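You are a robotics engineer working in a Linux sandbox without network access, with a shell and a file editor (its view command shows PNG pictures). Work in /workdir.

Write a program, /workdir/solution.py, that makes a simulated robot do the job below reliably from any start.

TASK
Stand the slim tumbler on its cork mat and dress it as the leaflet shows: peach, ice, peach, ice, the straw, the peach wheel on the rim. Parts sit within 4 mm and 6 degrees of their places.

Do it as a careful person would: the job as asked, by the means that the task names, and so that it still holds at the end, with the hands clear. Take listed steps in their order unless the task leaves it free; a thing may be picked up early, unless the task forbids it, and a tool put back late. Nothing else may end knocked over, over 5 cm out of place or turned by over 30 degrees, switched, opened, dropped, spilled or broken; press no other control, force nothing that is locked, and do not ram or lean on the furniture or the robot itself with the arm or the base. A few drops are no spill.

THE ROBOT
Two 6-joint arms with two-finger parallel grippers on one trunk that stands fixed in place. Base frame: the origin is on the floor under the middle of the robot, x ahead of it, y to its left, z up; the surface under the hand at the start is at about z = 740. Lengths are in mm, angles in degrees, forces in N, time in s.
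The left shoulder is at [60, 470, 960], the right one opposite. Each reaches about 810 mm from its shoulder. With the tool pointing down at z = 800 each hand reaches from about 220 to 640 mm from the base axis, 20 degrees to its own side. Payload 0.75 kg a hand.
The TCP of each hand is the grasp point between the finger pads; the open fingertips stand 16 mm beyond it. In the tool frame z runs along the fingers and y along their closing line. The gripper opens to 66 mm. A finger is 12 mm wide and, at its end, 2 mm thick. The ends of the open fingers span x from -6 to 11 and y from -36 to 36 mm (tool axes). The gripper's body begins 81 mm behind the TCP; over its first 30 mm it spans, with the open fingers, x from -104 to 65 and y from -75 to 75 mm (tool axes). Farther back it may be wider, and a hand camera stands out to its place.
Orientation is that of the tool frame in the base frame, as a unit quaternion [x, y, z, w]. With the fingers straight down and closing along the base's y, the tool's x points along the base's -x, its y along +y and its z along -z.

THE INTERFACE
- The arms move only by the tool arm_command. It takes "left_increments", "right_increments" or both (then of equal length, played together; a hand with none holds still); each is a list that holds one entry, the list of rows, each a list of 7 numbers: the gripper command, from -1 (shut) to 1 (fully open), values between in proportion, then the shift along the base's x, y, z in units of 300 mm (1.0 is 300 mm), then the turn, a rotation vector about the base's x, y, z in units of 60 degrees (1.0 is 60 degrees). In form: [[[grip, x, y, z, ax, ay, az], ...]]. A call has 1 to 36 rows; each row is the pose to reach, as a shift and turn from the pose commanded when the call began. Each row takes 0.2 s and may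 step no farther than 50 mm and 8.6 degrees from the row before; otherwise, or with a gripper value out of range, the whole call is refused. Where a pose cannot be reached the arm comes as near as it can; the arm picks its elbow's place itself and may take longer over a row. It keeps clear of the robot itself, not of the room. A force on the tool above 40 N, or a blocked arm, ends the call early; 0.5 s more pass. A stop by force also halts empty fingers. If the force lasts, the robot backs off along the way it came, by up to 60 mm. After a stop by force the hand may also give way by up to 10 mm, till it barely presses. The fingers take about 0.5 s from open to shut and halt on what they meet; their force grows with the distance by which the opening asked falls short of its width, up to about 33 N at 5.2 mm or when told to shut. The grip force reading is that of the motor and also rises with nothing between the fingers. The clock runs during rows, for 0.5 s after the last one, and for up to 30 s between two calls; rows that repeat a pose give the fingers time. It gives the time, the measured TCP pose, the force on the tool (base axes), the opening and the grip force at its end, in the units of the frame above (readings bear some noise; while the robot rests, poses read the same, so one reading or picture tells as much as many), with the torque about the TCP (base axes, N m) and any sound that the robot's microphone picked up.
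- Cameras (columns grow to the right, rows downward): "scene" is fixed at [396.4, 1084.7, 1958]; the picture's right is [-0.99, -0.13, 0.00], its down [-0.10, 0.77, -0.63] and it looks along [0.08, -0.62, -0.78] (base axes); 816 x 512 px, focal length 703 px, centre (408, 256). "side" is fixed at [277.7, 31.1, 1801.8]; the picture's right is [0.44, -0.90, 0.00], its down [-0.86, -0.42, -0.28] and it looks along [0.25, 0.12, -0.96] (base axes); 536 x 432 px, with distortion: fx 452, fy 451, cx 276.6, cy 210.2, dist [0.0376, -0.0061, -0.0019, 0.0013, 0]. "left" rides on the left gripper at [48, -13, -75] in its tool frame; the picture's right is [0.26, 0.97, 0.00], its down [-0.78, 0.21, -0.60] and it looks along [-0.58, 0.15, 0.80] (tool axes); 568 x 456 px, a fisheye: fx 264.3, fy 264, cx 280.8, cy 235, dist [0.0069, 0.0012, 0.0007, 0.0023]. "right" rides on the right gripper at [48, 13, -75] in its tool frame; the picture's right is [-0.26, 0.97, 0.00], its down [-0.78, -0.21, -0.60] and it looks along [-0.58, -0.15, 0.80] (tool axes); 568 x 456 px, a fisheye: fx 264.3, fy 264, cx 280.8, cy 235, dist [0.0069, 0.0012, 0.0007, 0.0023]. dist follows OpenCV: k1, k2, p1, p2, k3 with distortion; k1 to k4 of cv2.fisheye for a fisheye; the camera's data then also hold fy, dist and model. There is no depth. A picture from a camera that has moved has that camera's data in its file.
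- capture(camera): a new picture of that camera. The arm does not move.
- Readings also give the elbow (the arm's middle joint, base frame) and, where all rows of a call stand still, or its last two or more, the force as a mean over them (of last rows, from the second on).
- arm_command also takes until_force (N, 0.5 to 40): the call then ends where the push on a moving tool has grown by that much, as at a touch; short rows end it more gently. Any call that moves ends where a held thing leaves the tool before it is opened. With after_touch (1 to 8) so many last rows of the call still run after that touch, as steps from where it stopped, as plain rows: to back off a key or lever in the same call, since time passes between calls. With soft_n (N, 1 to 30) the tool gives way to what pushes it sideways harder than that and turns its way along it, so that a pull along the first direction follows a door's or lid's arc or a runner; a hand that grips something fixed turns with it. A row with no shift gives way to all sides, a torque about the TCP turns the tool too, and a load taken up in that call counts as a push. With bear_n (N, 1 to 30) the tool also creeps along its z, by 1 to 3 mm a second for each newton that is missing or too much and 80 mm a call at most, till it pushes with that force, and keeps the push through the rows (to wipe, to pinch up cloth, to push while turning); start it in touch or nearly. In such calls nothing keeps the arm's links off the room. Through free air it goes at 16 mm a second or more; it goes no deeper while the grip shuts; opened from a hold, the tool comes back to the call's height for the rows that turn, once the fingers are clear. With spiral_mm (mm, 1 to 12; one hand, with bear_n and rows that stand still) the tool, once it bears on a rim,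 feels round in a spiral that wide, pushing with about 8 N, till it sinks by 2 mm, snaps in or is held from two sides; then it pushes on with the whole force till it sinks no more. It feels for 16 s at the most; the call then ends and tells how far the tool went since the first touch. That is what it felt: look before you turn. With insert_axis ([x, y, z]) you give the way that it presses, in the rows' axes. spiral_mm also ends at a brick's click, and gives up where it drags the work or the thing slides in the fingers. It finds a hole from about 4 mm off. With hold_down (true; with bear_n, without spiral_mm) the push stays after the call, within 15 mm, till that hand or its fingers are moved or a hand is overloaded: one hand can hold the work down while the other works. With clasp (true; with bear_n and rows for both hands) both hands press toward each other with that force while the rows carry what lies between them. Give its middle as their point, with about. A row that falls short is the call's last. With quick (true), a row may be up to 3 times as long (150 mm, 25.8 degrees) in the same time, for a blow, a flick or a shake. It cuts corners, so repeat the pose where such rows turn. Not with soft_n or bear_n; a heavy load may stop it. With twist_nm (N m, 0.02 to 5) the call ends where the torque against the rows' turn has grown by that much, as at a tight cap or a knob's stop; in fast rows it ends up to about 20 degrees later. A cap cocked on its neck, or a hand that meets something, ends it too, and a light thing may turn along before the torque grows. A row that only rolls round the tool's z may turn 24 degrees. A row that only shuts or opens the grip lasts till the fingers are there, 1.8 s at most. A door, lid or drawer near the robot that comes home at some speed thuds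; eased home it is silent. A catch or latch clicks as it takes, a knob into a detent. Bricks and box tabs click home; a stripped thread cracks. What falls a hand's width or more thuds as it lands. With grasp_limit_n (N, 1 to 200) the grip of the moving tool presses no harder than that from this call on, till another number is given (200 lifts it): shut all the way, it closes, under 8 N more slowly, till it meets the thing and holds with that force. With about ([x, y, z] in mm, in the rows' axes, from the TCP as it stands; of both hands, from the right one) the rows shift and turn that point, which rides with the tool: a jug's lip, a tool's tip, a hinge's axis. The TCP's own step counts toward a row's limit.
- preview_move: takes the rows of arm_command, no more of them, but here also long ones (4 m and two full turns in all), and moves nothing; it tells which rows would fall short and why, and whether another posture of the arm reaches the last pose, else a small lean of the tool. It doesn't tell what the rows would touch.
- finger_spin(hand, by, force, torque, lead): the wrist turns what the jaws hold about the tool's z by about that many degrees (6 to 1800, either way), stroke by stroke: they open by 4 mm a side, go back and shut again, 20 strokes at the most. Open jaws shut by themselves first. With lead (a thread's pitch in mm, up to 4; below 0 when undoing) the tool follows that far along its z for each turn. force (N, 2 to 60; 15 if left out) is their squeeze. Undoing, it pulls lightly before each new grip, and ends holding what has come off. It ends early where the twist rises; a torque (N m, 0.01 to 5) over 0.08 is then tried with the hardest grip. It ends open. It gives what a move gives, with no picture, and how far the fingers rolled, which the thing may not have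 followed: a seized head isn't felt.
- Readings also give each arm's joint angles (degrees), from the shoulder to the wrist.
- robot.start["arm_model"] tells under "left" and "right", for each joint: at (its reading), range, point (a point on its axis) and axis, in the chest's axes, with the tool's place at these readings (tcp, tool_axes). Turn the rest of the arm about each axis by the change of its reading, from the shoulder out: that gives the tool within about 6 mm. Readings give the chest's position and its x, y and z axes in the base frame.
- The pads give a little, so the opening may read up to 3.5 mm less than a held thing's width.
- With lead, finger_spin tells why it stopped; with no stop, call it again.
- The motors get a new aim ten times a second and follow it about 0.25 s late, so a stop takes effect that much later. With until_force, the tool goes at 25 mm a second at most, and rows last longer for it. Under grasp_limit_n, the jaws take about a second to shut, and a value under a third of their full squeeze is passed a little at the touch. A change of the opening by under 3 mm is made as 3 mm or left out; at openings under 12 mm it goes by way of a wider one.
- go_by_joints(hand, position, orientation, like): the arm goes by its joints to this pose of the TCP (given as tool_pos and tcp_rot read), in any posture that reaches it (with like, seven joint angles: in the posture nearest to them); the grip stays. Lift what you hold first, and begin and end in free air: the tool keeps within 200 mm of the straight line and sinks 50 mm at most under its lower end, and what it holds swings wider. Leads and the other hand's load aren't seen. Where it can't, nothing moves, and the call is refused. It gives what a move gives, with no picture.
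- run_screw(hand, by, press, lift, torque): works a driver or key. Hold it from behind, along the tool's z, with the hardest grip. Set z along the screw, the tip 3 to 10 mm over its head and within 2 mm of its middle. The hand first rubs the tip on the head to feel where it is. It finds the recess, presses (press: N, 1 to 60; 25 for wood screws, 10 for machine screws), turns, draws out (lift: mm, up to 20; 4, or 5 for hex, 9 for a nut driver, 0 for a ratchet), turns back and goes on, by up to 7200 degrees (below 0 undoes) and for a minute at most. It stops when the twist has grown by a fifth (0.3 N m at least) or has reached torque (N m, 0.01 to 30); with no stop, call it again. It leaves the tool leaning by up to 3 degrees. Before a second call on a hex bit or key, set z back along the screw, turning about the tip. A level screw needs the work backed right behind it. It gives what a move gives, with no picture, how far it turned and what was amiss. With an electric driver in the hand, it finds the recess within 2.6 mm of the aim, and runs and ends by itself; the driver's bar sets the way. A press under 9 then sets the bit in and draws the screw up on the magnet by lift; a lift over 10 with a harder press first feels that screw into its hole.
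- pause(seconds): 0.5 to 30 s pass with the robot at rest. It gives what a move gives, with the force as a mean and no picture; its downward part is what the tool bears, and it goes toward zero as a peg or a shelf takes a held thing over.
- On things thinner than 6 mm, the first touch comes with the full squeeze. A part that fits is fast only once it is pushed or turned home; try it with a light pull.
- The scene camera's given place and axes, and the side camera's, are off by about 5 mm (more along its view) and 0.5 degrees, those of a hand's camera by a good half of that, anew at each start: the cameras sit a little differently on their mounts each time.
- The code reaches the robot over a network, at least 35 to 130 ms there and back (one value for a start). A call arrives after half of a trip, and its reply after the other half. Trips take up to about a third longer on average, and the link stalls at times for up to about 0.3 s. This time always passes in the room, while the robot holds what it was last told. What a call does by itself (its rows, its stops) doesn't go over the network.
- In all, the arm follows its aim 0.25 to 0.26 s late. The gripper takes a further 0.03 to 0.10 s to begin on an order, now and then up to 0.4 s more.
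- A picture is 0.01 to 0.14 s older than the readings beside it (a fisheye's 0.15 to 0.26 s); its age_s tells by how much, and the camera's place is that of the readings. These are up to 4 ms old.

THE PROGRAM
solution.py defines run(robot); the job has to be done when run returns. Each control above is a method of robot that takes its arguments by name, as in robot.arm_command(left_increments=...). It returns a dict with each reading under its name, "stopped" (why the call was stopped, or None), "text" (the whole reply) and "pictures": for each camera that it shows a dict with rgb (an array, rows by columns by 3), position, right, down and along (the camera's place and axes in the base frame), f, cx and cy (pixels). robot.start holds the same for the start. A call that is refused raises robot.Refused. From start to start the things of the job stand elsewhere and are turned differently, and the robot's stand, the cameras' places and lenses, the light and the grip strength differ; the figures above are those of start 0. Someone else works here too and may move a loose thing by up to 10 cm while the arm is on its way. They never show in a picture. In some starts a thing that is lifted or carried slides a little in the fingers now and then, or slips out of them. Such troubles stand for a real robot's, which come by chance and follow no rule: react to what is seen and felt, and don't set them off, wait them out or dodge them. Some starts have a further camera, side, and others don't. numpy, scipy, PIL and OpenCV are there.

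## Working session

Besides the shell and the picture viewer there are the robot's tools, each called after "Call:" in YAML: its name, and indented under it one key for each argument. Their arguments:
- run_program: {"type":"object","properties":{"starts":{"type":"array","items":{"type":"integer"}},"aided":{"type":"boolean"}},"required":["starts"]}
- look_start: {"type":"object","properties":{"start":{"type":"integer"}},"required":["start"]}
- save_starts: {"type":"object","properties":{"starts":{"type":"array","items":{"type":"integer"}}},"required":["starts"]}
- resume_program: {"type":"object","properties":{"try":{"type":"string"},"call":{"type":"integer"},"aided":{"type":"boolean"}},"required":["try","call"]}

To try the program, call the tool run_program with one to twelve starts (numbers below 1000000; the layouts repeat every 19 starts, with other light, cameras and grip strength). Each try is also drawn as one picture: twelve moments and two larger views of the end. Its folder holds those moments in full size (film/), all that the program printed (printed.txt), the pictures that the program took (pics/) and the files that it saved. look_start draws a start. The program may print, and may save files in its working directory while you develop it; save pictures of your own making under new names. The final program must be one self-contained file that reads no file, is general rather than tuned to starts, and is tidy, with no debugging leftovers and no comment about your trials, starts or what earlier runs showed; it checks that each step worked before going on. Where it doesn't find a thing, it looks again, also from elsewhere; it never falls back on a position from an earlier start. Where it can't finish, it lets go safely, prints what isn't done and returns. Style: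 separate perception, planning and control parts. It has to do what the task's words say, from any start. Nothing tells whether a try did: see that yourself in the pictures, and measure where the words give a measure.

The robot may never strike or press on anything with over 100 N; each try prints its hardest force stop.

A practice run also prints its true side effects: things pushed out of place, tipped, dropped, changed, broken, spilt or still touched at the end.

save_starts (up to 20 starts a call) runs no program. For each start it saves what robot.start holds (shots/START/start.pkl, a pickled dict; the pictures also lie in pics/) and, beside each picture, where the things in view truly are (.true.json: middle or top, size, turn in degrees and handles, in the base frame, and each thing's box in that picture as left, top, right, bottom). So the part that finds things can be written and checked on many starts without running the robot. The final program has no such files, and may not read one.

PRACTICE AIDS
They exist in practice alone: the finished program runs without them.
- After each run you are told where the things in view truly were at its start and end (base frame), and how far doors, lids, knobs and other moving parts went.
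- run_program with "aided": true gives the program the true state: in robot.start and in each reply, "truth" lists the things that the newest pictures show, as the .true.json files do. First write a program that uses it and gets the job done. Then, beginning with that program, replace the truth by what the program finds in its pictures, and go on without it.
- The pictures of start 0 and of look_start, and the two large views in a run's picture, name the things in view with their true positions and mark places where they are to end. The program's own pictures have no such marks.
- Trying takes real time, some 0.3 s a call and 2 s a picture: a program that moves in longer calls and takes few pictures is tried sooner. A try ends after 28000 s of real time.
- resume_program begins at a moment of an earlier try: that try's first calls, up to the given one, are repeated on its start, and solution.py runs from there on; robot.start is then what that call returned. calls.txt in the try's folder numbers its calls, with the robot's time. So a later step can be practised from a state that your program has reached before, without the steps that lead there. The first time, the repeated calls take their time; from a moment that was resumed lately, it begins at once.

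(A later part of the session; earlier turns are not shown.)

```bash
cd /workdir && sed -n 1,330p src/p2_perception.py
```

```text
# ======================================================================================
# The things
# ======================================================================================

GLASS_RADIUS, GLASS_BORE, GLASS_HEIGHT, GLASS_DEPTH = 29.0, 26.0, 160.0, 146.0
RIM_RADIUS, MAT_RECESS = 27.6, 6.0
STRAW_RADIUS, STRAW_LENGTH = 3.0, 190.0
STRAW_TIP = -STRAW_LENGTH / 2 * UP
STRIPE_PITCH = 19.0
WHEEL_RADIUS, WHEEL_THICKNESS, WHEEL_SLIT = 25.0, 10.0, 21.0
PEACH_SIDE, ICE_SIDE = 27.5, 33.0


@dataclass(eq=False)
class Kind:
    """What a thing looks like: a convex shape that stands out in one colour channel."""
    shape: np.ndarray
    channel: str
    level: float            # the channel's usual step at the outline
    height: float = 0.0     # of its origin over what it stands on
    period: float = 0.0     # the turn about its z after which it looks the same; 0 if round
    radius: float = 0.0     # of the blob that it makes, seen from above
    tall: bool = False      # whether it may hide other things
    share: float = 1.0      # the part of the outline that shows in the channel
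    lumps: float = 0.1      # how far the true outline strays from the shape
    bulk: np.ndarray = None     # points all over it, where the shape alone won't do

    def __post_init__(self):
        self.bulk = self.shape if self.bulk is None else self.bulk


MAT = Kind(np.vstack([ring(46.9, -11), ring(48.7, -1.5), ring(47.3, 0)]), "warm", 35, 11, 0, 48)
GLASS = Kind(np.vstack([ring(r, z) for r, z in [(29.6, -18.2), (30, -2.2), (29.4, -0.6), (27.8, 0)]]),
             "salmon", 27, GLASS_HEIGHT, 0, 29, True,
             bulk=np.vstack([ring(GLASS_RADIUS, z, 24) for z in np.linspace(-GLASS_HEIGHT, 0, 9)]))
FOOT = Kind(np.vstack([ring(GLASS_RADIUS, z - GLASS_HEIGHT) for z in (0, 35)]), "cool", 35)    # of the glass, against the mat
BOARD = Kind(np.vstack([rounded_rectangle(169.3, 109.3, 3, z) for z in (-10, 0)]), "warm", 35, 10, 180, 66)
PAN = Kind(np.vstack([rounded_rectangle(142, 91.5, 12, -0.7), rounded_rectangle(120, 70, 11, -12)]),
           "warm", 25, 12, 180, 55)
PAN_FLOOR = rounded_rectangle(120, 70, 10, -10)
STAND = Kind(rounded_cube(50, 1), "warm", 35, 25, 90, 30, True)
PEACH = Kind(rounded_cube(PEACH_SIDE, 2.2), "yellow", 70, 14.4, 90, 17, True)
ICE = Kind(rounded_cube(ICE_SIDE, 6), "rough", 60, 17.5, 90, 19, True, lumps=0.5)
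WHEEL = Kind(np.vstack([ring(WHEEL_RADIUS, s * WHEEL_THICKNESS / 2)[:, [0, 2, 1]] for s in (-1, 1)]),
             "yellow", 70, 36, 180, 17, True)
STRAW = Kind(np.vstack([ring(STRAW_RADIUS, s * STRAW_LENGTH / 2, 12) for s in (-1, 1)]), "pink", 55, 101, 0, 3, True,
             share=0.5, bulk=np.vstack([ring(STRAW_RADIUS, z * STRAW_LENGTH, 4) for z in np.linspace(-0.5, 0.5, 39)]))
STRAW_END = replace(STRAW, shape=np.vstack([ring(STRAW_RADIUS, STRAW_LENGTH / 2 - z, 12) for z in (0, 65)]))

PAD = np.array([3.0, 0.0, 12.0])    # where the fingers touch what they hold, in the tool frame
# Cuts through a finger in the tool frame: z, then the spans of x and of y beyond half the opening.
FINGER_CUTS = [(16.35, (-1.94, 7.95), (0.0, 1.7)), (-14, (-12.7, 14.05), (2.9, 14.9)),
               (-36, (-21, 22), (4.5, 27)), (-62, (-30, 31), (3, 44)), (-82, (-30, 31), (3, 44))]


def finger_part(width, sign, part):
    return np.array([[x, sign * (width / 2 + y), z]
                     for z, xs, ys in FINGER_CUTS[part:part + 2] for x in xs for y in ys])


# ======================================================================================
# Perception: pictures
# ======================================================================================

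class Picture:
    """One picture with its lens, its colours balanced on the blue table."""
    TABLE_COLOUR = np.array([125.0, 143.0, 163.0], np.float32)
    FISHEYE_FIELD = 63.0

    def __init__(self, camera, data):
        self.camera, self.data = camera, data
        self.fisheye = data.get("model") == "fisheye"
        self.pose = pose(data["position"], from_axes([data["right"], data["down"], data["along"]]))
        self.rgb = cv2.GaussianBlur(np.asarray(data["rgb"], np.float32), (0, 0), 0.6)
        self.blind = np.zeros(self.rgb.shape[:2], np.uint8)
        if self.fisheye:
            self.blind[:] = 1
            centre = (round(data["cx"]), round(data["cy"]))
            cv2.circle(self.blind, centre, int(data["f"] * np.radians(self.FISHEYE_FIELD)), 0, -1)
        self.blind[:2], self.blind[-2:], self.blind[:, :2], self.blind[:, -2:] = 1, 1, 1, 1
        white = (np.min(data["rgb"], axis=2) > 250).astype(np.uint8)
        self.glare = cv2.dilate(cv2.erode(white, np.ones((5, 5))), np.ones((9, 9)))
        self.channels = {}

    @property
    def eye(self):
        return self.pose[:3, 3]

    def pixels(self, points):
        x, y, z = np.moveaxis((points - self.eye) @ self.pose[:3, :3], -1, 0)
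        k = self.data.get("dist", [0.0] * 5)
        if self.fisheye:
            r = np.hypot(x, y) + 1e-9
            t = np.minimum(np.arctan2(r, z), 1.8)
            scale = t * np.polyval([k[3], k[2], k[1], k[0], 1], t * t) / r
            a, b = x * scale, y * scale
        else:
            a, b = x / np.maximum(z, 1), y / np.maximum(z, 1)
            r2 = np.minimum(a * a + b * b, 2.0)
            scale = np.polyval([k[4], k[1], k[0], 1], r2)
            a, b = (a * scale + 2 * k[2] * a * b + k[3] * (r2 + 2 * a * a),
                    b * scale + 2 * k[3] * a * b + k[2] * (r2 + 2 * b * b))
        f = self.data["f"]
        return np.stack([f * a + self.data["cx"], self.data.get("fy", f) * b + self.data["cy"]], -1)

    def scale_at(self, point):
        """Pixels per mm at this point."""
        return self.data["f"] / length(point - self.eye)

    def balance(self, gain):
        """Scales the colours to give the table its own. The given gain serves if too little of it shows."""
        grid = np.stack(np.meshgrid(np.arange(380, 760, 8), np.arange(-220, 660, 8), [TABLE]), -1).reshape(-1, 3)
        uv = self.pixels(grid)
        colours = nearest(self.rgb, uv)[nearest(self.blind, uv) == 0]
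        colours = colours[colours[:, 2] > max(60, 0.6 * np.median(colours[:, 2]))] if len(colours) else colours
        if len(colours) > 150:
            blueness = colours[:, 2] / (colours[:, 0] + 1)
            gain = self.TABLE_COLOUR / np.median(colours[blueness >= np.quantile(blueness, 0.35)], axis=0)
        self.rgb = self.rgb * gain
        return gain

    def channel(self, name):
        if name not in self.channels:
            r, g, b = np.moveaxis(self.rgb, -1, 0)
            self.channels[name] = {
                "warm": lambda: r - b * self.TABLE_COLOUR[0] / self.TABLE_COLOUR[2],
                "cool": lambda: np.clip(55 - self.channel("warm"), 0, 55),
                "salmon": lambda: np.maximum(r - 1.55 * g + 0.59 * b, 0),
                "pink": lambda: np.maximum(r - 2 * g + b, 0),
                "yellow": lambda: np.maximum((r + g) / 2 - b, 0),
                "dark": lambda: np.maximum(160 - self.rgb.max(2), 0),
                "rough": lambda: self.roughness((r + g + b) / 3),
            }[name]()
        return self.channels[name]

    def roughness(self, grey):
        """Patches of texture that stand out from the grain. Clear ice shows in no other way."""
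        slope = np.hypot(cv2.Sobel(grey, -1, 1, 0), cv2.Sobel(grey, -1, 0, 1)) / 8
        grain = np.quantile(slope[self.blind == 0], 0.3)
        rough = np.clip(35 * (slope - 3 * grain - 0.5), 0, 90).astype(np.float32)
        return cv2.morphologyEx(rough, cv2.MORPH_CLOSE, cv2.getStructuringElement(cv2.MORPH_ELLIPSE, (9, 9)))

    def compare(self, earlier, points, earlier_points):
        """Adds the channel "change": what differs from an earlier picture, laid over this one at the points."""
        warp = cv2.estimateAffine2D(earlier.pixels(earlier_points), self.pixels(points), method=cv2.LMEDS)[0]
        change = cv2.GaussianBlur(self.rgb - cv2.warpAffine(earlier.rgb, warp, self.rgb.shape[1::-1]), (0, 0), 1.3)
        change = np.minimum(np.linalg.norm(change, axis=2), 60)
        self.channels["change"] = cv2.morphologyEx(change, cv2.MORPH_CLOSE, np.ones((4, 4)))

    def redness(self, origins, axes, along):
        """How red straws with these origins and axes would be, at these distances along them."""
        origins, axes = np.broadcast_arrays(origins, axes)
        facing = unit(np.cross(axes, np.cross(self.eye - origins, axes)))
        uv = self.pixels((origins + STRAW_RADIUS * facing)[..., None, :] + along[:, None] * axes[..., None, :])
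        pink, red = (map_coordinates(image, [uv[..., 1], uv[..., 0]], order=1)
                     for image in (self.channel("pink"), self.rgb[..., 0]))
        return 1.3 * pink / (red + 60)

    def stripes(self, origins, axes, along):
        """The stripes on such straws as complex numbers: their strength and phase."""
        phase = 2 * np.pi * along / STRIPE_PITCH
        waves = np.linalg.pinv(np.c_[np.cos(phase), np.sin(phase), np.ones(len(phase))])
        return self.redness(origins, axes, along) @ (waves[0] + 1j * waves[1])

    def straw_end(self, end, axis, hidden):
        """How far beyond this point a straw ends along its axis, or None if that does not show.

        It ends between its last red and the place where the next red is due.
        """
        along = np.arange(-45, 32, 0.5)
        across = unit(np.cross(axis, self.eye - end))
        reds = along[self.redness(end + np.outer(np.linspace(-2.6, 2.6, 5), across), axis, along).max(0) > 0.2]
        gaps = np.diff(np.r_[reds, along[-1]]) > 12
        if not gaps.any():
            return None
        last = reds[np.argmax(gaps)]
        due = reds[reds > last - STRIPE_PITCH][0] + STRIPE_PITCH
        near = end + np.outer(last + np.arange(-8, 9), axis)
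        if last < along[0] + STRIPE_PITCH or nearest(hidden, self.pixels(near)).any():
            return None
        return (last + due) / 2

    def shown(self, kind):
        """How much each pixel looks like a thing of this kind, from 0 to 1."""
        return np.clip(self.channel(kind.channel) / (1.5 * kind.level), 0, 1)

    def cover(self, mask, points, margin):
        """Marks in the mask what the convex hull of the points hides."""
        outline = Outline(self, points, 6)
        if len(outline.uv) > 2:
            polygon = [np.round(outline.uv).astype(np.int32)]
            cv2.fillPoly(mask, polygon, 1)
            cv2.polylines(mask, polygon, True, 1, 2 * margin + 1)

    def region(self, points, margin):
        mask = np.zeros_like(self.blind)
        self.cover(mask, points, margin)
        return mask


def nearest(image, uv):
    columns = np.clip(np.round(uv[..., 0]).astype(int), 0, image.shape[1] - 1)
    rows = np.clip(np.round(uv[..., 1]).astype(int), 0, image.shape[0] - 1)
    return image[rows, columns]


class Outline:
    """Evenly spaced points on the outline of a convex shape, as a picture would show it."""

    def __init__(self, picture, corners, spacing=3.0):
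        self.picture = picture
        rays = unit(corners - picture.eye)
        middle = unit(rays.min(0) + rays.max(0))
        if (rays @ middle).min() < 0.05 or (rays @ picture.pose[:3, 2]).max() < 0.2:
            self.points, self.uv, self.normals = np.zeros((0, 3)), np.zeros((0, 2)), np.zeros((0, 2))
            return
        flat = rays @ turn_onto(UP, middle)
        first = cv2.convexHull((1000 * flat[:, :2] / flat[:, 2:]).astype(np.float32), returnPoints=False).ravel()
        second = np.roll(first, -1)
        spans = np.linalg.norm(rays[first] - rays[second], axis=1) * picture.data["f"]
        ends = np.r_[0, np.cumsum(spans)]
        count = int(np.clip(ends[-1] / spacing, 24, 240))
        along = (np.arange(count) + 0.5) * ends[-1] / count
        k = np.searchsorted(ends, along) - 1
        a, b = corners[first[k]], corners[second[k]]
        self.points = a + (b - a) * ((along - ends[k]) / spans[k])[:, None]
        self.uv = picture.pixels(self.points)
        tangents = unit(picture.pixels(self.points + 0.05 * unit(b - a)) - self.uv)
        self.normals = tangents[:, ::-1] * [1, -1] * np.sign(picture.pose[:3, 2] @ middle + 1.0)

    def motion(self, origin):
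        """How the points move in the picture with a twist of the shape about the origin."""
        slopes = np.stack([self.picture.pixels(self.points + 0.05 * e) - self.uv for e in np.eye(3)], -1) / 0.05
        return np.concatenate([slopes, np.radians(np.cross((self.points - origin)[:, None], slopes))], -1)

    def in_sight(self, hidden):
        return nearest(hidden, self.uv) == 0

    def contrast(self, shown, hidden, shifts, reach):
        """For each set of shifts of the points, the mean step from outside to inside."""
        uv = self.uv + shifts
        seen = nearest(hidden, uv) == 0
        steps = nearest(shown, uv - reach * self.normals) - nearest(shown, uv + reach * self.normals)
        return (steps * seen).sum(-1) / np.maximum(seen.sum(-1), 0.6 * len(self.uv))

    def edges(self, channel, reach):
        """For each point, how far outward the picture's best edge lies, and its step."""
        offsets = np.arange(-reach - 2, reach + 2.01, 0.5)
        uv = self.uv[:, None] + offsets[:, None] * self.normals[:, None]
        profile = map_coordinates(channel, [uv[..., 1], uv[..., 0]], order=1, mode="nearest")
        steps, offsets = profile[:, :-6] - profile[:, 6:], offsets[3:-3]
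        best = np.clip(np.argmax(steps * np.exp(-0.5 * (offsets / reach) ** 2), 1), 1, len(offsets) - 2)
        before, peak, after = (steps[np.arange(len(best)), best + k] for k in (-1, 0, 1))
        fine = np.clip(0.5 * (before - after) / np.minimum(before - 2 * peak + after, -1e-6), -1, 1)
        return offsets[best] + 0.5 * fine, peak


@dataclass
class Match:
    """A shape fitted to a picture. Its unknowns are scaled to a prior spread of one."""
    values: np.ndarray
    covariance: np.ndarray
    visible: float = 0.0    # the part of the outline that is in sight
    support: float = 0.0    # the part of that which lies on an edge
    contrast: float = 0.0


def coarse_match(picture, kind, T, root, hidden):
    """Tries the poses within the prior, given by its root, on a grid."""
    corners = placed(T, kind.shape)
    outline = Outline(picture, corners, 7)
    seen = outline.in_sight(hidden)
    if not len(seen):
        return np.zeros(6)
    motion = outline.motion(T[:3, 3]) @ root
    used = motion[seen] if seen.mean() > 0.3 else motion
    _, spreads, axes = np.linalg.svd(used.reshape(-1, 6) / np.sqrt(len(used)), full_matrices=False)
    step = max(1.5, np.cbrt(np.prod(np.maximum(7 * spreads[:3], 2)) / 12000))
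    ticks = [np.arange(-n, n + 1) * step / max(s, 1e-6) for s in spreads[:3] for n in [int(3.5 * s / step)]]
    grid = np.stack(np.meshgrid(*ticks), -1).reshape(-1, 3)
    grid = grid[(grid ** 2).sum(1) < 3.6 ** 2] @ axes[:3]
    scores = outline.contrast(picture.shown(kind), hidden, np.einsum("pij,gj->gpi", motion, grid), max(2.0, step))
    return grid[np.argmax(scores - 0.006 * (grid ** 2).sum(1))]


def match(picture, kind, T, root, hidden, search=True):
    """Fits the outline of a shape near pose T to the edges in a picture."""
    values = coarse_match(picture, kind, T, root, hidden) if search else np.zeros(6)
    channel = picture.shown(kind) * 1.5 * kind.level if kind is MAT else picture.channel(kind.channel)
    scale = picture.scale_at(T[:3, 3])
    growth, drift, noise = 0.4 + 0.15 * scale, 0.15 + 0.1 * scale, 0.7 + kind.lumps * scale
    for reach in (6, 4, 3, 2.5, 2.5):
        moved = nudged(T, root @ values)
        outline = Outline(picture, placed(moved, kind.shape))
        seen = outline.in_sight(hidden)
        if seen.sum() < 8:
            return Match(values, np.eye(6))
        offsets, steps = outline.edges(channel, reach)
        good = seen & (steps > 0.3 * kind.level)
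        if kind.share < 1:      # stripes don't show where the ends are
            heights = placed(inverse(moved), outline.points)[:, 2]
            good &= (heights > kind.shape[:, 2].min() + 0.01) & (heights < kind.shape[:, 2].max() - 0.01)
        rows = np.einsum("pi,pij->pj", outline.normals, outline.motion(moved[:3, 3])) @ root
        A = np.c_[rows, np.full(len(rows), growth), drift * outline.normals][good]
        wanted = (offsets + rows @ values)[good]
        unknowns = np.r_[values, 0, 0, 0]
        for softness in (reach, reach / 2, 1.0):
            weights = 1 / (1 + ((wanted - A @ unknowns) / (softness * noise)) ** 2) / noise ** 2
            covariance = np.linalg.inv((A.T * weights) @ A + np.eye(9))
            unknowns = covariance @ (A.T * weights) @ wanted
        values = unknowns[:6]
    support = (abs(wanted - A @ unknowns) < 1.5 * noise).sum() / seen.sum() / kind.share
    contrast = outline.contrast(picture.shown(kind), hidden, 0.0, 2.0) / kind.share
    return Match(values, covariance[:6, :6], seen.mean(), support, float(contrast))


# ======================================================================================
# Perception: the estimate of the world
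# ======================================================================================

class Body:
    """A camera or a thing. Its pose is in the base frame, or in the tool frame of its holder."""

    def __init__(self, name, kind, span):
        self.name, self.kind, self.span = name, kind, span
        self.pose, self.holder, self.fit = None, None, None
        self.last_pose = None       # where it was when it went missing


class ArmModel:
```

```bash
cd /workdir && sed -n 330,640p src/p2_perception.py
```

```text
class ArmModel:
    """Where an arm's tool truly is: its readings plus a joint offset, a sag and a wobble."""
    OFFSET = np.array([1.5, 1.5, 1.5, 2.5, 2.5, 2.5])
    SAG = np.array([0.0, 0.5, 0.5, 0.7, 0.7, 0.0])
    WOBBLE = np.array([0.04, 0.06, 0.06, 0.12, 0.12, 0.12])

    def __init__(self, start, side, span):
        self.side, self.span = side, span
        self.kinematics = Kinematics(start, side)
        self.errors = np.zeros(18)
        self.read(start)

    def read(self, reply):
        rotation = Rotation.from_quat(reply[self.side + "_tcp_rot"]).as_matrix()
        self.reading = pose(reply[self.side + "_tool_pos"], rotation)
        self.joints = np.array(reply[self.side + "_joint angles"])[Kinematics.JOINTS]
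        self.width, self.squeeze = reply[self.side + "_grip_width"], reply[self.side + "_finger_force"]

    def error_terms(self):
        T, J, points = self.kinematics.forward(self.joints)
        levers = np.cross(placed(T, [0, 0, -100]) - points, -UP)
        return np.hstack([np.eye(6), np.diag((levers * J[3:].T).sum(1) / 500), np.eye(6)])

    def true_joints(self):
        return self.joints + self.error_terms() @ self.errors

    def tool(self):
        """The tool's true pose, and its twist per unit of each error."""
        true, J, _ = self.kinematics.forward(self.true_joints())
        return true @ inverse(self.kinematics.forward(self.joints)[0]) @ self.reading, J @ self.error_terms()


class World:
    """A Kalman filter over the poses of the cameras and things and over the arms' errors."""
    THINGS = {"mat": MAT, "glass": GLASS, "board": BOARD, "pan": PAN, "stand": STAND, "peach 1": PEACH,
              "peach 2": PEACH, "wheel": WHEEL, "ice 1": ICE, "ice 2": ICE, "straw": STRAW}

    def __init__(self, start):
        self.cov = np.zeros((0, 0))
        self.arms, self.cameras, self.told_mounts, self.gains = {}, {}, {}, {}
        for side in SIDES:
            spreads = np.r_[ArmModel.OFFSET, ArmModel.SAG, ArmModel.WOBBLE]
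            self.arms[side] = ArmModel(start, side, self.add_unknowns(spreads))
        for name, data in start["pictures"].items():
            camera = self.cameras[name] = Body(name, None, self.add_unknowns(np.zeros(6)))
            told = Picture(name, data).pose
            if name in SIDES:
                self.told_mounts[name] = inverse(self.arms[name].reading) @ told
                self.put(camera, self.told_mounts[name], [3, 3, 3, 0.25, 0.25, 0.25], name)
            else:
                self.put(camera, told, [6, 6, 7, 0.5, 0.5, 0.5])
        self.things = {name: Body(name, kind, self.add_unknowns(np.zeros(6))) for name, kind in self.THINGS.items()}

    def add_unknowns(self, spreads):
        span = slice(len(self.cov), len(self.cov) + len(spreads))
        self.cov = np.pad(self.cov, (0, len(spreads)))
        self.loosen(span, spreads)
        return span

    def loosen(self, span, spreads, lever=None):
        """Adds doubt. For a pose, the turns may be about a point that lies a lever short of its origin."""
        root = np.diag(spreads) if lever is None else twists_at(lever, np.diag(spreads))
        self.cov[span, span] += root @ root.T

    def put(self, body, T, spreads, holder=None):
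        """Starts a body's estimate anew."""
        body.pose, body.holder = T, holder
        self.cov[body.span], self.cov[:, body.span] = 0, 0
        self.loosen(body.span, spreads)

    def lose(self, thing):
        if thing.pose is not None:
            thing.last_pose = self.where(thing)
        thing.pose, thing.holder = None, None

    def known(self):
        return [thing for thing in self.things.values() if thing.pose is not None]

    def tool(self, side):
        return self.arms[side].tool()[0]

    def where(self, body):
        if body.pose is None:
            raise Trouble(f"the {body.name} has gone")
        return body.pose if body.holder is None else self.tool(body.holder) @ body.pose

    def place(self, body):
        return self.where(body)[:3, 3]

    def load(self, side):
        return next((thing for thing in self.known() if thing.holder == side), None)

    def read(self, reply):
        """Takes new readings. The farther an arm has moved, the less is known of its wobble."""
        for arm in self.arms.values():
            before = arm.joints
            arm.read(reply)
            kept = np.exp(-length(arm.joints - before) / 25 - 0.02)
            wobble = slice(arm.span.stop - 6, arm.span.stop)
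            arm.errors[12:] *= kept
            self.cov[wobble] *= kept
            self.cov[:, wobble] *= kept
            self.loosen(wobble, ArmModel.WOBBLE * np.sqrt(1 - kept ** 2))

    def sensitivity(self, body, point):
        """The body's twist about a point for a unit of each unknown."""
        G = np.zeros((6, len(self.cov)))
        axes = np.eye(3)
        if body.holder is not None:
            arm = self.arms[body.holder]
            tool, J = arm.tool()
            G[:, arm.span], axes = twists_at(point - tool[:3, 3], J), tool[:3, :3]
        if body.span is not None:
            G[:, body.span] = twists_at(point - self.where(body)[:3, 3], np.kron(np.eye(2), axes))
        return G

    def correct(self, change):
        for arm in self.arms.values():
            arm.errors += change[arm.span]
        for body in [*self.cameras.values(), *self.known()]:
            body.pose = nudged(body.pose, change[body.span])

    def develop(self, name, data):
        """Makes a Picture of a camera's data."""
        picture = Picture(name, data)
        if name in SIDES:
            self.arms[name].reading = picture.pose @ inverse(self.told_mounts[name])
        picture.pose = self.where(self.cameras[name])
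        picture.field = picture.blind.copy()
        if name in SIDES:
            self.cover_fingers(picture, picture.blind, name)
        self.gains[name] = picture.balance(self.gains.get(name, np.ones(3, np.float32)))
        return picture

    def cover_fingers(self, picture, mask, side):
        for sign, part in itertools.product((-1, 1), range(len(FINGER_CUTS) - 1)):
            picture.cover(mask, placed(self.tool(side), finger_part(self.arms[side].width, sign, part)), 3)

    def ground(self, point):
        """The height of what a thing at this place would stand on."""
        for name, floor, reach in (("board", 0, (85, 55)), ("pan", -10, (68, 43)), ("mat", -MAT_RECESS, (8, 8))):
            base = self.things[name]
            if base.pose is not None and (abs(placed(inverse(base.pose), point)[:2]) < reach).all():
                return base.pose[2, 3] + floor
        return TABLE

    def inside(self, name, points):
        """Which of the points lie within the glass or the stand."""
        vessel = self.things[name]
        if vessel.pose is None:
            return np.zeros(len(points), bool)
        local = placed(inverse(self.where(vessel)), points)
        return (np.hypot(local[:, 0], local[:, 1]) < GLASS_BORE) & (local[:, 2] < vessel.kind.bulk[:, 2].max())

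    def hidden(self, picture, thing, T=None):
        """The mask of where the thing can't be made out: at pose T, or wherever it may be."""
        mask, pan = picture.blind.copy(), self.things["pan"]
        for side in set(SIDES) - {picture.camera, thing.holder}:
            self.cover_fingers(picture, mask, side)
        if thing.kind is STRAW and T is not None:
            points = placed(T, STRAW.bulk)
            if self.inside("stand", points).any():
                picture.cover(mask, points[self.inside("stand", points)], 10)
            return mask
        if thing.kind in (GLASS, ICE):
            mask |= picture.glare
        if thing.kind is ICE and pan.pose is not None:
            mask |= picture.region(placed(pan.pose, PAN.shape), 5) > picture.region(placed(pan.pose, PAN_FLOOR), 0)
        for other in self.known():
            at = self.where(other)
            nearer = T is None or length(at[:3, 3] - picture.eye) < length(T[:3, 3] - picture.eye)
            if other is not thing and other.kind.tall and nearer:
                picture.cover(mask, placed(at, other.kind.bulk), 2)
        return mask

    def measure(self, picture, thing, hidden=None, search=True, part=None):
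        """Fits a thing, or a part of it, to the picture and, if it fits, corrects the estimate.

        Returns True if it was seen, False if it is missing, and None if the picture does not tell.
        """
        camera = self.cameras[picture.camera]
        picture.pose, T = self.where(camera), self.where(thing)
        H = self.sensitivity(thing, T[:3, 3]) - self.sensitivity(camera, T[:3, 3])
        variances, axes = np.linalg.eigh(H @ self.cov @ H.T)
        spreads = np.sqrt(np.maximum(variances, 1e-8))
        if thing.kind is STRAW and self.inside("glass", placed(T, STRAW.bulk)).any():
            if thing.holder is not None:
                return None
            part = STRAW_END
        hidden = self.hidden(picture, thing, T) if hidden is None else hidden
        fit = thing.fit = match(picture, part or thing.kind, T, axes * spreads, hidden, search)
        if fit.visible < 0.35 * thing.kind.share:
            return None
        if fit.values @ fit.values > 36:
            return None if part is STRAW_END else False
        if fit.support < 0.5:
            return None if part is STRAW_END or fit.contrast > 0.35 else False
        gain = self.cov @ H.T @ axes / spreads
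        self.correct(gain @ fit.values)
        self.cov -= gain @ (np.eye(6) - fit.covariance) @ gain.T
        picture.pose = self.where(camera)
        if thing.kind is STRAW and picture.scale_at(placed(T, -STRAW_TIP)) > 1.2:
            self.measure_top(picture, thing, hidden)
        return True

    def measure_top(self, picture, straw, hidden):
        """Corrects the estimate by where the straw's top shows, of which its outline tells little."""
        camera, T = self.cameras[picture.camera], self.where(straw)
        top, axis = placed(T, -STRAW_TIP), T[:3, 2]
        beyond = picture.straw_end(top, axis, hidden)
        if beyond is not None:
            ray = unit(top - picture.eye)
            sideways = axis - (axis @ ray) * ray
            h = unit(sideways) @ (self.sensitivity(straw, top) - self.sensitivity(camera, top))[:3]
            variance = h @ self.cov @ h + ((1 + 8 / picture.scale_at(top) ** 2) * length(sideways)) ** 2 + 0.1
            offset, gain = beyond * length(sideways), self.cov @ h / variance
            print("  end", picture.camera, 1, beyond, round(offset, 1), round(variance ** 0.5, 1))  # dbg
            if offset ** 2 < 16 * variance:
                self.correct(gain * offset)
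                self.cov -= np.outer(gain, gain) * variance
                picture.pose = self.where(camera)

    def observe(self, picture, things):
        """Measures the things in turn. A large correction is refined in a second pass."""
        prior, before = self.cov.copy(), picture.pose
        seen = {thing: self.measure(picture, thing) for thing in things}
        if length(twist_between(before, picture.pose)[3:]) > 0.8:
            self.cov = prior
            for thing in sorted(things, key=lambda thing: not seen[thing]):
                seen[thing] = self.measure(picture, thing, search=not seen[thing])
        return seen

    def measure_foot(self, picture):
        """Measures the glass by where its foot hides the mat."""
        glass, mat = self.things["glass"], self.things["mat"]
        on_mat = cv2.erode(picture.region(placed(mat.pose, MAT.shape), 0), np.ones((9, 9)))
        core = picture.region(placed(self.where(glass), np.vstack([ring(25, 22 - GLASS_HEIGHT), ring(25, 0)])), 0)
        return self.measure(picture, glass, picture.blind | 1 - on_mat | core, part=FOOT)

    def calibrate_mount(self, picture):
        """Finds how a hand's camera sits from where it shows the fingertips."""
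        side = picture.camera
        width = self.arms[side].width
        prior = self.cov.copy()
        for search, sign in itertools.product((True, False), (-1, 1)):
            if sign < 0:
                self.cov = prior.copy()
            tip = Body("fingertip", Kind(finger_part(width, sign, 0), "dark", 60), None)
            tip.pose, tip.holder = np.eye(4), side
            hidden = picture.field.copy()
            picture.pose = self.where(self.cameras[side])
            picture.cover(hidden, placed(self.tool(side), finger_part(width, sign, 1)), 2)
            if not self.measure(picture, tip, hidden, search):
                return False
        return True


# ======================================================================================
# Perception: searching
# ======================================================================================

WORK_AREA = ((280.0, -300.0), (820.0, 760.0))


def around(point, reach):
    return np.maximum(point[:2] - reach, WORK_AREA[0]), np.minimum(point[:2] + reach, WORK_AREA[1])


def blobs(picture, kind, z, area, hidden, count):
    """The likeliest places at height z for a blob of this kind."""
    cell = 2.0
    grid = np.stack(np.meshgrid(*(np.arange(a - 80, b + 80, cell) for a, b in zip(*area)), [z], indexing="ij"), -1)
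    grid = grid[:, :, 0]
    uv = picture.pixels(grid).astype(np.float32)
    seen = (nearest(hidden, uv) == 0).astype(np.float32)
    shown = cv2.remap(picture.shown(kind), uv[..., 0], uv[..., 1], cv2.INTER_LINEAR) * seen
    r = np.hypot(*np.meshgrid(*[np.arange(-60, 61) * cell] * 2)) / kind.radius
    inside, outside = (abs(r - 0.95) < 0.15, abs(r - 1.5) < 0.2) if kind is GLASS else (r < 0.9, abs(r - 1.4) < 0.25)

    def mean(region):
        weights = region.astype(np.float32) / region.sum()
        return cv2.filter2D(shown, -1, weights) / np.maximum(cv2.filter2D(seen, -1, weights), 0.6)

    score = mean(inside) - mean(outside)
    score[((grid[..., :2] < area[0]) | (grid[..., :2] > area[1])).any(-1)] = 0
    places = []
    while len(places) < count and score.max() > 0.08:
        places.append(grid[np.unravel_index(score.argmax(), score.shape)])
        score[np.linalg.norm(grid - places[-1], axis=-1) < kind.radius] = 0
    return places


def best_turn(picture, kind, place, spreads, hidden):
    """Fits a thing near a place, however it is turned. Returns a score and the pose."""
    root, best = np.diag(spreads), (0.0, None)
    for yaw in np.arange(0, kind.period or 1, 22.5):
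        T = pose(place, turn(yaw * UP))
        fit = match(picture, kind, T, root, hidden)
        if fit.visible > 0.45 and fit.contrast * fit.support > best[0]:
            best = (fit.contrast * fit.support, nudged(T, root @ fit.values))
    return best


def candidates(picture, kind, z, area, hidden, count=6):
    """Upright things of this kind in the picture, best first, as (score, pose)."""
    slack = 0.15 * kind.radius + 2
    spreads = [slack, slack, 0.3, 0.3, 0.3, 5.0 if kind.period else 1e-3]
    found = [best_turn(picture, kind, place, spreads, hidden) for place in blobs(picture, kind, z, area, hidden, count)]
    return sorted(found, key=lambda item: -item[0])
```

```bash
cd /workdir && cat src/p4_planning.py src/p5_control.py
```

```text
# ======================================================================================
# Planning
# ======================================================================================

FULL_WIDTH = 66.0


def hand_at(point, heading, lean, bank=0.0):
    """The pose with the pads at the point and the fingers leaning along the heading. Unbanked, they close level."""
    ahead, c, s = direction(heading), np.cos(np.radians(lean)), np.sin(np.radians(lean))
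    x, z = -c * ahead - s * UP, s * ahead - c * UP
    R = turn(bank * ahead) @ np.array([x, np.cross(z, x), z]).T
    return pose(point - R @ PAD, R)


def holding(held, T, heading=None):
    """The hand's pose that brings its load to pose T. A round load is turned to give the hand this heading."""
    if heading is not None:
        T = T @ pose(rotation=turn((heading - heading_of(inverse(held))) * UP))
    return T @ inverse(held)


def centred(held, kind):
    """A thing's pose in the tool frame once the pads have closed on it."""
    if kind is STRAW:
        held = pose(PAD, turn_onto(held[:3, 2], held[:3, 2] * [1, 0, 1])) @ shifted(held, -PAD)
    if kind.period:
        face = max(np.vstack([held[:3, :3].T, -held[:3, :3].T]), key=lambda normal: normal[1])
        held = pose(held[:3, 3], turn_onto(face, [0, 1, 0]) @ held[:3, :3])
    return shifted(held, [0, -held[1, 3], 0])


def heading_of(T):
    return bearing(T[:3, 1]) - 90


def straw_gap(obstacles, outward):
    """The side of the glass on which the straw has most room. Obstacles are (points, how far they give way)."""
    sides = np.arange(0, 360, 4.0)
    hulls = [(cv2.convexHull(points[:, :2].astype(np.float32)), give) for points, give in obstacles]
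    rooms = np.array([[give - STRAW_RADIUS - cv2.pointPolygonTest(hull, spot[:2], True) for hull, give in hulls]
                      for spot in ring(GLASS_BORE - STRAW_RADIUS, 0, len(sides))])
    risks = sum(np.roll(np.exp(-rooms / 1.5).sum(1), k) for k in range(-2, 3))
    askew = abs(wrapped(sides - outward, 180))      # the hand works best in line with the arm
    risks = risks * np.where(askew > 70, 1.5, 1.0) + 0.25 * (askew > 45)
    print("gap", sides[np.argmin(risks)], rooms[np.argmin(risks)])  # dbg
    return float(sides[np.argmin(risks)])


@lru_cache(maxsize=64)
def hand_boxes(width):
    """Boxes round the gripper in the tool frame, as pairs of corners."""
    boxes = [((-108, -25, -150), (-30, 25, -80)), ((-42, -75, -140), (42, 75, -80)),
             ((35, -28, -110), (66, 28, -62)), ((-38, -38, -240), (38, 38, -140))]
    cuts = np.array([[z, *xs, ys[1]] for z, xs, ys in FINGER_CUTS[::-1]])
    levels = (16.4, 12, 8, 3, -3, -9, -15, -22, -30, -40, -52, -82)
    for z1, z0 in zip(levels, levels[1:]):
        x0, x1, thick = (np.interp(z0, cuts[:, 0], column) for column in cuts.T[1:])
        boxes += [((x0, width / 2, z0), (x1, width / 2 + thick, z1)),
                  ((x0, -width / 2 - thick, z0), (x1, -width / 2, z1))]
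    return np.array(boxes, float)


def box_points(boxes, spacing):
    return np.vstack([np.stack(np.meshgrid(*(np.linspace(a, b, 2 + int((b - a) / spacing)) for a, b in zip(*box))),
                               -1).reshape(-1, 3) for box in boxes])


def distance_to_boxes(points, boxes):
    outside = np.maximum(boxes[:, 0] - points[:, None], points[:, None] - boxes[:, 1])
    return float(np.sqrt((np.maximum(outside, 0) ** 2).sum(-1).min()))


class Planner:
    """Picks poses and routes for one arm."""
    LONGEST_REACH = 594.0   # from shoulder to wrist

    def __init__(self, world, side):
        self.world, self.side = world, side
        self.model = world.arms[side]
        self.kinematics = self.model.kinematics

    def outward(self, point):
        return bearing(point - self.kinematics.shoulder)

    def wrist(self, T):
        """The wrist's place as seen from the shoulder."""
        return placed(T, [0, 0, -200]) - self.kinematics.shoulder

    def within_reach(self, T):
        """The pose, drawn in toward the shoulder as far as is needed."""
        wrist = self.wrist(T)
        excess = length(wrist[:2]) - np.sqrt((self.LONGEST_REACH - 3) ** 2 - wrist[2] ** 2)
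        return shifted(T, -max(excess, 0) * direction(bearing(wrist)))

    def view(self, point, height, lean=15.0, swing=0.0):
        """A pose from which the hand's camera sees a point well."""
        heading = self.outward(point) + swing
        ahead = (height + 70) * np.tan(np.radians(lean + 8)) - 65
        return self.within_reach(hand_at(point + height * UP - ahead * direction(heading), heading, lean))

    def view_down(self, point):
        """A pose with the hand's camera at or over the point, from where it sees what is right below."""
        mount = self.world.cameras[self.side].pose[:3, 3]
        spin = pose(rotation=turn(-90 * UP))
        options = [(lean / 5 + higher / 3, pose(point + higher * UP - T[:3, :3] @ mount, T[:3, :3]))
                   for lean, higher in itertools.product(range(15, 45, 5), (0, 15, 30))
                   for T in [hand_at(point, self.outward(point), lean) @ spin]]
        return self.choose(options, FULL_WIDTH, rise=0.0)

    def present(self):
        return self.kinematics.solve(self.world.tool(self.side), self.model.true_joints())

    def posture(self, T):
        """The joints for a pose, with the elbow up and the wrist bent the usual way."""
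        joints = self.kinematics.solve(T, [-bearing(self.wrist(T)), 30, 70, 0, 60, 0])
        if joints[4] < 0:
            joints[3:] = joints[3] + 180, -joints[4], joints[5] + 180
        return wrapped(joints)

    def strain(self, T):
        """How awkward a pose is for the arm; infinite if it is out of reach."""
        reach = length(self.wrist(T))
        if reach > self.LONGEST_REACH:
            return np.inf
        joints, limits = self.posture(T), self.kinematics.limits
        miss = length(twist_between(self.kinematics.forward(joints)[0], T))
        if miss > 0.5 or joints[4] < 12 or (joints < limits[:, 0] + 8).any() or (joints > limits[:, 1] - 8).any():
            return np.inf
        return max(reach - 555, 0) / 4 + max(30 - joints[4], 0) / 2 + max(abs(joints[5]) - 60, 0) / 30

    def clearance(self, T, width, ignore=()):
        """The least gap that the hand and its load leave to the things and the table."""
        boxes, to_tool = hand_boxes(width), inverse(T)
        gaps = [placed(T, box_points(boxes, 1e3))[:, 2].min() - TABLE]
        loads = [placed(T @ thing.pose, thing.kind.bulk) for thing in self.world.known() if thing.holder == self.side]
        for thing in self.world.known():
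            if thing not in ignore and thing.holder != self.side:
                at, bulk = self.world.where(thing), thing.kind.bulk
                gaps.append(distance_to_boxes(placed(to_tool @ at, bulk), boxes))
                bounds = np.array([[bulk.min(0), bulk.max(0)]])
                gaps += [distance_to_boxes(placed(inverse(at), load), bounds) for load in loads]
        for other in self.world.arms.values():
            at = self.world.tool(other.side)
            if other is not self.model and length(at[:3, 3] - T[:3, 3]) < 350:
                gaps.append(distance_to_boxes(placed(to_tool @ at, box_points(hand_boxes(other.width), 25)), boxes))
        return min(gaps)

    def choose(self, options, width, ignore=(), rise=60.0):
        """The best of (cost, pose, ...) options that the hand can come down to from above."""
        best, best_cost = None, np.inf
        for option in sorted(options, key=lambda option: option[0]):
            cost, T = option[:2]
            if cost >= best_cost:
                break
            cost += max(self.strain(T), self.strain(shifted(T, rise * UP)))
            if cost < best_cost:
                gap = min(self.clearance(shifted(T, dz * UP), width, ignore) for dz in (0, rise / 2, rise))
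                cost += np.inf if gap < 2 else 2 * max(12 - gap, 0)
                if cost < best_cost:
                    best, best_cost = option, cost
        if best is None:
            raise Trouble("no pose is in reach and clear")
        return best[1:] if len(best) > 2 else best[1]

    def line(self, joints, goal, step=26.0):
        """Joint steps that take the tool straight to the goal."""
        start = self.kinematics.forward(joints)[0]
        way = twist_between(start, goal)
        count = int(np.ceil(max(length(way[:3]) / step, length(way[3:]) / min(5.5, step / 2), 1)))
        path = []
        for k in range(1, count + 1):
            joints = self.kinematics.solve(nudged(start, way * k / count), joints)
            path.append(joints)
        return path

    def sweep(self, joints, goal, step=26.0):
        """Even joint steps to the goal."""
        way = self.posture(goal) - joints
        speeds = np.array([self.kinematics.forward(joints + f * way)[1] @ way for f in np.linspace(0, 1, 7)])
        count = int(np.ceil(max(np.linalg.norm(speeds[:, :3], axis=1).max() / step,
                                np.linalg.norm(speeds[:, 3:], axis=1).max() / 5.5, abs(way).max() / 9, 1)))
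        return [joints + way * k / count for k in range(1, count + 1)]

    def route(self, goal, width, level=False, step=26.0, gap=14.0, ignore=()):
        """Up, across and down to the goal, as low as is clear. With level, a load stays upright."""
        joints, here = self.present(), self.world.tool(self.side)
        ends = min(self.clearance(here, width, ignore), self.clearance(goal, width, ignore))
        for height in max(here[2, 3], goal[2, 3]) + np.arange(0, 260, 15):
            first, second = (self.within_reach(shifted(T, (height - T[2, 3]) * UP)) for T in (here, goal))
            up = self.line(joints, first, step) if height > here[2, 3] + 1 else []
            across = (self.line if level else self.sweep)(up[-1] if up else joints, second, step)
            wanted = gap if height > max(here[2, 3], goal[2, 3]) else min(gap, max(ends - 1, 8))
            if all(self.clearance(self.kinematics.forward(q)[0], width, ignore) >= wanted for q in across):
                return up + across + (self.line(across[-1], goal, step) if height > goal[2, 3] + 1 else [])
        raise Trouble("no clear route")

# ======================================================================================
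# Control
# ======================================================================================

class Arm:
    """Drives one arm. Its joints stick, so each command leads the way that a joint is going."""
    PLAY = np.array([0.10, 0.72, 0.13, 0.13, 0.18, 0.11])   # the lead that a joint needs to move
    MOST_ROWS = 34

    def __init__(self, robot, world, side):
        self.robot, self.world, self.side = robot, world, side
        self.plan, self.model = Planner(world, side), world.arms[side]
        self.opening, self.held_width = FULL_WIDTH, 0.0
        self.forget_command()

    @property
    def tool(self):
        return self.world.tool(self.side)

    @property
    def width(self):
        return self.model.width

    def forget_command(self):
        self.command, self.lead = self.model.joints.copy(), np.zeros(6)

    def play(self, joints):
        T, _, points = self.model.kinematics.forward(joints)
        reach = length((placed(T, [0, 0, -100]) - points[1])[:2])
        return self.PLAY * [1, reach / 525, 1, 1, 1, 1]

    def send(self, commands, **options):
        """Plays joint commands as rows. Returns why the call was stopped, or None."""
        forward = self.model.kinematics.forward
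        start = forward(self.command)[0]
        rows = [[float(self.opening / 33 - 1), *map(float, twist_between(start, forward(q)[0]) / ([300] * 3 + [60] * 3))]
                for q in commands]
        try:
            reply = self.robot.arm_command(**{self.side + "_increments": [rows]}, **options)
        except self.robot.Refused as refusal:
            raise Trouble(f"a move was refused: {refusal}")
        self.world.read(reply)
        self.command = commands[-1]
        if reply["stopped"]:
            self.forget_command()
        return reply["stopped"]

    def follow(self, path, rest=2, **options):
        """Moves along a path of true joint angles, then rests for some rows."""
        joints, command, commands = self.plan.present(), self.command, []
        for following in path:
            step, play = following - joints, self.play(following)
            lead = np.clip(self.lead + step * play / 0.025, -play, play)
            command = command + step + lead - self.lead
            commands.append(command)
            joints, self.lead = following, lead
        commands += [command] * rest
        for first in range(0, len(commands), self.MOST_ROWS):
            stopped = self.send(commands[first:first + self.MOST_ROWS], **options)
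            if stopped:
                raise Trouble(f"the {self.side} arm was stopped: {stopped}")

    def slide(self, goal, step=26.0, **options):
        self.follow(self.plan.line(self.plan.present(), goal, step), **options)

    def rise(self, height, step=26.0):
        self.slide(self.plan.within_reach(shifted(self.tool, height * UP)), step)

    def travel(self, goal, **options):
        self.follow(self.plan.route(goal, self.width, **options))

    def settle(self, goal, across=0.6, down=1.2, angle=0.6, tries=7):
        """Corrects the pose till it is at the goal, asking a little less with each try."""
        for attempt in range(tries):
            error = twist_between(self.tool, goal) / (1 + 0.15 * attempt)
            if length(error[:2]) < across and abs(error[2]) < down and length(error[3:]) < angle:
                return
            self.slide(goal, 10.0, rest=1)

    def reach(self, goal, step=10.0):
        self.slide(goal, step)
        self.settle(goal)

    def wait(self, seconds):
        self.world.read(self.robot.pause(seconds=seconds))

    def open(self, width=FULL_WIDTH, **options):
        self.opening = min(width, FULL_WIDTH)
        self.send([self.command] * 2, **options)

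    def bears(self, force):
        """Whether the fingers press harder than this. Readings are taken till their noise leaves no doubt."""
        readings = [self.model.squeeze]
        while len(readings) < 8 and abs(np.mean(readings) - force) < 0.55 / np.sqrt(len(readings)):
            self.send([self.command])
            readings.append(self.model.squeeze)
        return np.mean(readings) > force

    def shut(self, force):
        """Shuts the fingers with this force at most."""
        self.opening = 0.0
        self.send([self.command] * 3, grasp_limit_n=force)
        for _ in range(6):
            before = self.width
            self.send([self.command] * 2)
            if abs(self.width - before) < 0.3:
                break

    def prime(self):
        """Readies the empty fingers for a pinch.

        Under 10 mm they move in steps of 2 mm. They land as far over an even width as twice the
        fraction of their opening, so they close on nothing till that is well short of the next one.
        """
        for _ in range(30):
            self.open(16, grasp_limit_n=200)
            print("prime", self.width)  # dbg
            if 0.45 < self.width % 1 < 0.75:
                break
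            self.open(8)

    def pinch(self, width):
        """Closes on a thin, soft thing that shutting would crush, by asking for hardly less than its width."""
        asked = width - 0.15
        for attempt in range(8):
            self.open(16)
            self.open(asked)
            print("pinch", round(asked, 2), self.width, self.model.squeeze)  # dbg
            if self.bears(max(0.9 - 0.1 * attempt, 0.5)) or self.width < 0.8 * width:
                break
            asked = np.clip(self.width + 0.2, 0.9 * width, asked)
```

```bash
cd /workdir && cat src/p1_geometry.py; cat dev/stub.py dev/harness.py dev/build.py
```

```text
"""Dresses the peach drink glass: tumbler on its mat, peach, ice, peach, ice, straw, wheel.

Perception fits the outlines of the things to the pictures. One Kalman filter holds their
poses together with the errors of the cameras and of the arms' readings. Planning picks
hand poses that are in reach and clear of the things. Control drives the soft arms to
such poses. The job runs the steps, checks each one and repeats what went wrong.

Lengths are in mm and angles in degrees. A pose is a 4x4 matrix. A twist is a small shift
and a small turn about the pose's own origin.
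"""
import itertools
from collections import defaultdict
from contextlib import suppress
from dataclasses import dataclass, replace
from functools import lru_cache, partial

import cv2
import numpy as np
from scipy.ndimage import map_coordinates
from scipy.spatial.transform import Rotation


class Trouble(Exception):
    """A step did not work out."""


# ======================================================================================
# Geometry
# ======================================================================================

TABLE = 740.0
UP = np.array([0.0, 0.0, 1.0])
SIDES = ("left", "right")


def unit(v):
    v = np.asarray(v, float)
    return v / np.maximum(np.linalg.norm(v, axis=-1, keepdims=True), 1e-12)


def length(v):
    return float(np.linalg.norm(v))


def wrapped(angle, period=360.0):
    return (angle + period / 2) % period - period / 2


def bearing(v):
    return float(np.degrees(np.arctan2(v[1], v[0])))


def direction(heading):
    return np.array([np.cos(np.radians(heading)), np.sin(np.radians(heading)), 0.0])


def angle_between(a, b):
    return float(np.degrees(np.arccos(np.clip(unit(a) @ unit(b), -1, 1))))


def turn(vector):
    return cv2.Rodrigues(np.radians(np.asarray(vector, float)))[0]


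def turn_onto(a, b):
    """The smallest rotation that brings direction a onto direction b."""
    return turn(unit(np.cross(a, b)) * angle_between(a, b))


def from_axes(axes):
    u, _, vt = np.linalg.svd(np.array(axes, float).T)
    return u @ vt


def pose(position=(0, 0, 0), rotation=np.eye(3)):
    T = np.eye(4)
    T[:3, :3], T[:3, 3] = rotation, position
    return T


def inverse(T):
    return pose(-T[:3, :3].T @ T[:3, 3], T[:3, :3].T)


def placed(T, points):
    return np.asarray(points, float) @ T[:3, :3].T + T[:3, 3]


def shifted(T, shift):
    return pose(T[:3, 3] + shift, T[:3, :3])


def swung(T, pivot, vector):
    R = turn(vector)
    return pose(pivot - R @ pivot, R) @ T


def nudged(T, twist):
    return pose(T[:3, 3] + twist[:3], turn(twist[3:]) @ T[:3, :3])


def twist_between(A, B):
    spin = Rotation.from_matrix(B[:3, :3] @ A[:3, :3].T).as_rotvec(degrees=True)
    return np.r_[B[:3, 3] - A[:3, 3], spin]


def twists_at(offset, twists):
    """Twists (as columns) of a rigid body, told about a point that lies offset away."""
    swing = np.cross(np.radians(twists[3:].T), offset).T
    return np.vstack([twists[:3] + swing, twists[3:]])


def ring(radius, z, count=48):
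    return np.array([radius * direction(a) + z * UP for a in np.arange(count) * 360 / count])


def rounded_rectangle(a, b, radius, z):
    corners = [(1, 1), (-1, 1), (-1, -1), (1, -1)]
    return np.array([[sx * (a / 2 - radius), sy * (b / 2 - radius), z] + radius * direction(90 * k + s)
                     for k, (sx, sy) in enumerate(corners) for s in np.linspace(0, 90, 5)])


def rounded_cube(side, radius):
    layers = []
    for sign, slope in itertools.product((-1, 1), np.radians([0, 30, 60, 90])):
        inset = radius * (1 - np.cos(slope))
        z = sign * (side / 2 - radius * (1 - np.sin(slope)))
        layers.append(rounded_rectangle(side - 2 * inset, side - 2 * inset, radius - inset, z))
    return np.vstack(layers)


class Kinematics:
    """One arm's six joints, from the model that the robot gives."""
    JOINTS = [0, 1, 3, 4, 5, 6]

    def __init__(self, start, side):
        model, chest = start["arm_model"][side], np.array(start["chest position"])
        self.rest = np.array(model["at"])[self.JOINTS]
        self.limits = np.array(model["range"])[self.JOINTS]
        self.points = np.array(model["point"])[self.JOINTS] + chest
        self.axes = unit(np.array(model["axis"])[self.JOINTS])
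        self.rest_pose = pose(np.array(model["tcp"]) + chest, from_axes(model["tool_axes"]))
        self.shoulder = self.points[1]

    def forward(self, joints):
        """The tool's pose, its twist per degree of each joint, and the joints' places."""
        T, axes, points = np.eye(4), [], []
        for axis, point, angle in zip(self.axes, self.points, joints - self.rest):
            axes.append(T[:3, :3] @ axis)
            points.append(placed(T, point))
            R = turn(axis * angle)
            T = T @ pose(point - R @ point, R)
        T, axes, points = T @ self.rest_pose, np.array(axes), np.array(points)
        return T, np.vstack([np.radians(np.cross(axes, T[:3, 3] - points)).T, axes.T]), points

    def solve(self, goal, joints):
        """The joints nearest to the given ones that bring the tool to the goal."""
        joints = np.array(joints, float)
        for _ in range(40):
            T, J, _ = self.forward(joints)
            step = np.linalg.solve(J.T @ J + 1e-4 * np.eye(6), J.T @ twist_between(T, goal))
            joints += step * min(1.0, 15 / max(abs(step).max(), 1e-9))
            if abs(step).max() < 1e-3:
                break
        return joints

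import sys; sys.path.insert(0,'/workdir/dev')
import harness
def run(robot): harness.run(robot,harness.with_states)
import sys, pickle, shutil, traceback, time, numpy as np, builtins
np.set_printoptions(precision=1,suppress=True,linewidth=190)
QUIET=False
class Stop(BaseException): pass
class Rec:
    def __init__(s,robot): s.r=robot; s.start=robot.start; s.Refused=robot.Refused; s.log=[]
    def __getattr__(s,name):
        def call(**kw):
            try: rep=getattr(s.r,name)(**kw)
            except s.Refused as e: s.log.append((name,kw,('refused',str(e)))); raise
            s.log.append((name,kw,rep))
            if rep.get('stopped'): print('  STOP',rep['stopped'])
            return rep
        return call
def run(robot,entry=None):
    shutil.copy('/workdir/dev/main.py','main_used.py')
    import main
    r=Rec(robot); pr=builtins.print; t0=time.process_time()
    dbg=open('dbg.txt','w')
    def p(*a,**k):
        pr(f'[{len(r.log)}]',*a,file=dbg,flush=True)
        if not QUIET and str(a[0]).startswith(('Try','Not','slid')): pr(f'[{len(r.log)}]',*a,**k)
    main.print=p
    try: (entry or main.run)(r)
    except Stop: pass
    except Exception: traceback.print_exc(limit=-3,file=sys.stdout)
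    finally:
        pr('calls',len(r.log),'pics',sum(l[0]=='capture' for l in r.log),'cpu',round(time.process_time()-t0))
        pickle.dump((r.start,r.log),open('log.pkl','wb'))

KINDS='MAT GLASS BOARD PAN STAND PEACH ICE WHEEL STRAW'.split()
def save_state(m,job,path):
    class P(pickle.Pickler):
        def persistent_id(s,o):
            if o is job.robot: return 'robot'
            if isinstance(o,m.Kind):
                for k in KINDS:
                    if o is getattr(m,k): return k
    pic=job.eyes.picture; job.eyes.picture=None
    P(open(path,'wb')).dump(job); job.eyes.picture=pic
def load_state(m,robot,path):
    class U(pickle.Unpickler):
        def persistent_load(s,k): return robot if k=='robot' else getattr(m,k)
    return U(open(path,'rb')).load()
def with_states(r):
    import main as m
    orig=m.Job.complete
    def complete(job,step):
        ok=orig(job,step); save_state(m,job,f'state_{len(r.log)}.pkl'); return ok
    m.Job.complete=complete
    try: m.run(r)
    finally: m.Job.complete=orig
def resumer(path,first,last=99,prep=None):
    def entry(r):
        import main as m
        job=load_state(m,r,path); open('resume.txt','w').write(repr((path,first,last)))
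        steps=job.steps; job.steps=lambda:steps()[first:last]
        if prep: prep(m,job)
        orig=m.Job.complete
        def complete(j,step):
            ok=orig(j,step); s=j.__dict__.pop('steps'); save_state(m,j,f'state_{len(r.log)}.pkl'); j.steps=s; return ok
        m.Job.complete=complete
        try: job.run()
        finally: m.Job.complete=orig
    return entry
import glob,sys
src='\n'.join(open(f).read().rstrip('\n')+'\n\n' for f in sorted(glob.glob('/workdir/src/p*.py'))).rstrip('\n')+'\n'
open('/workdir/dev/main.py','w').write(src)
if 'final' in sys.argv: open('/workdir/solution.py','w').write(''.join(l for l in src.splitlines(True) if not l.rstrip().endswith('# dbg')))
```

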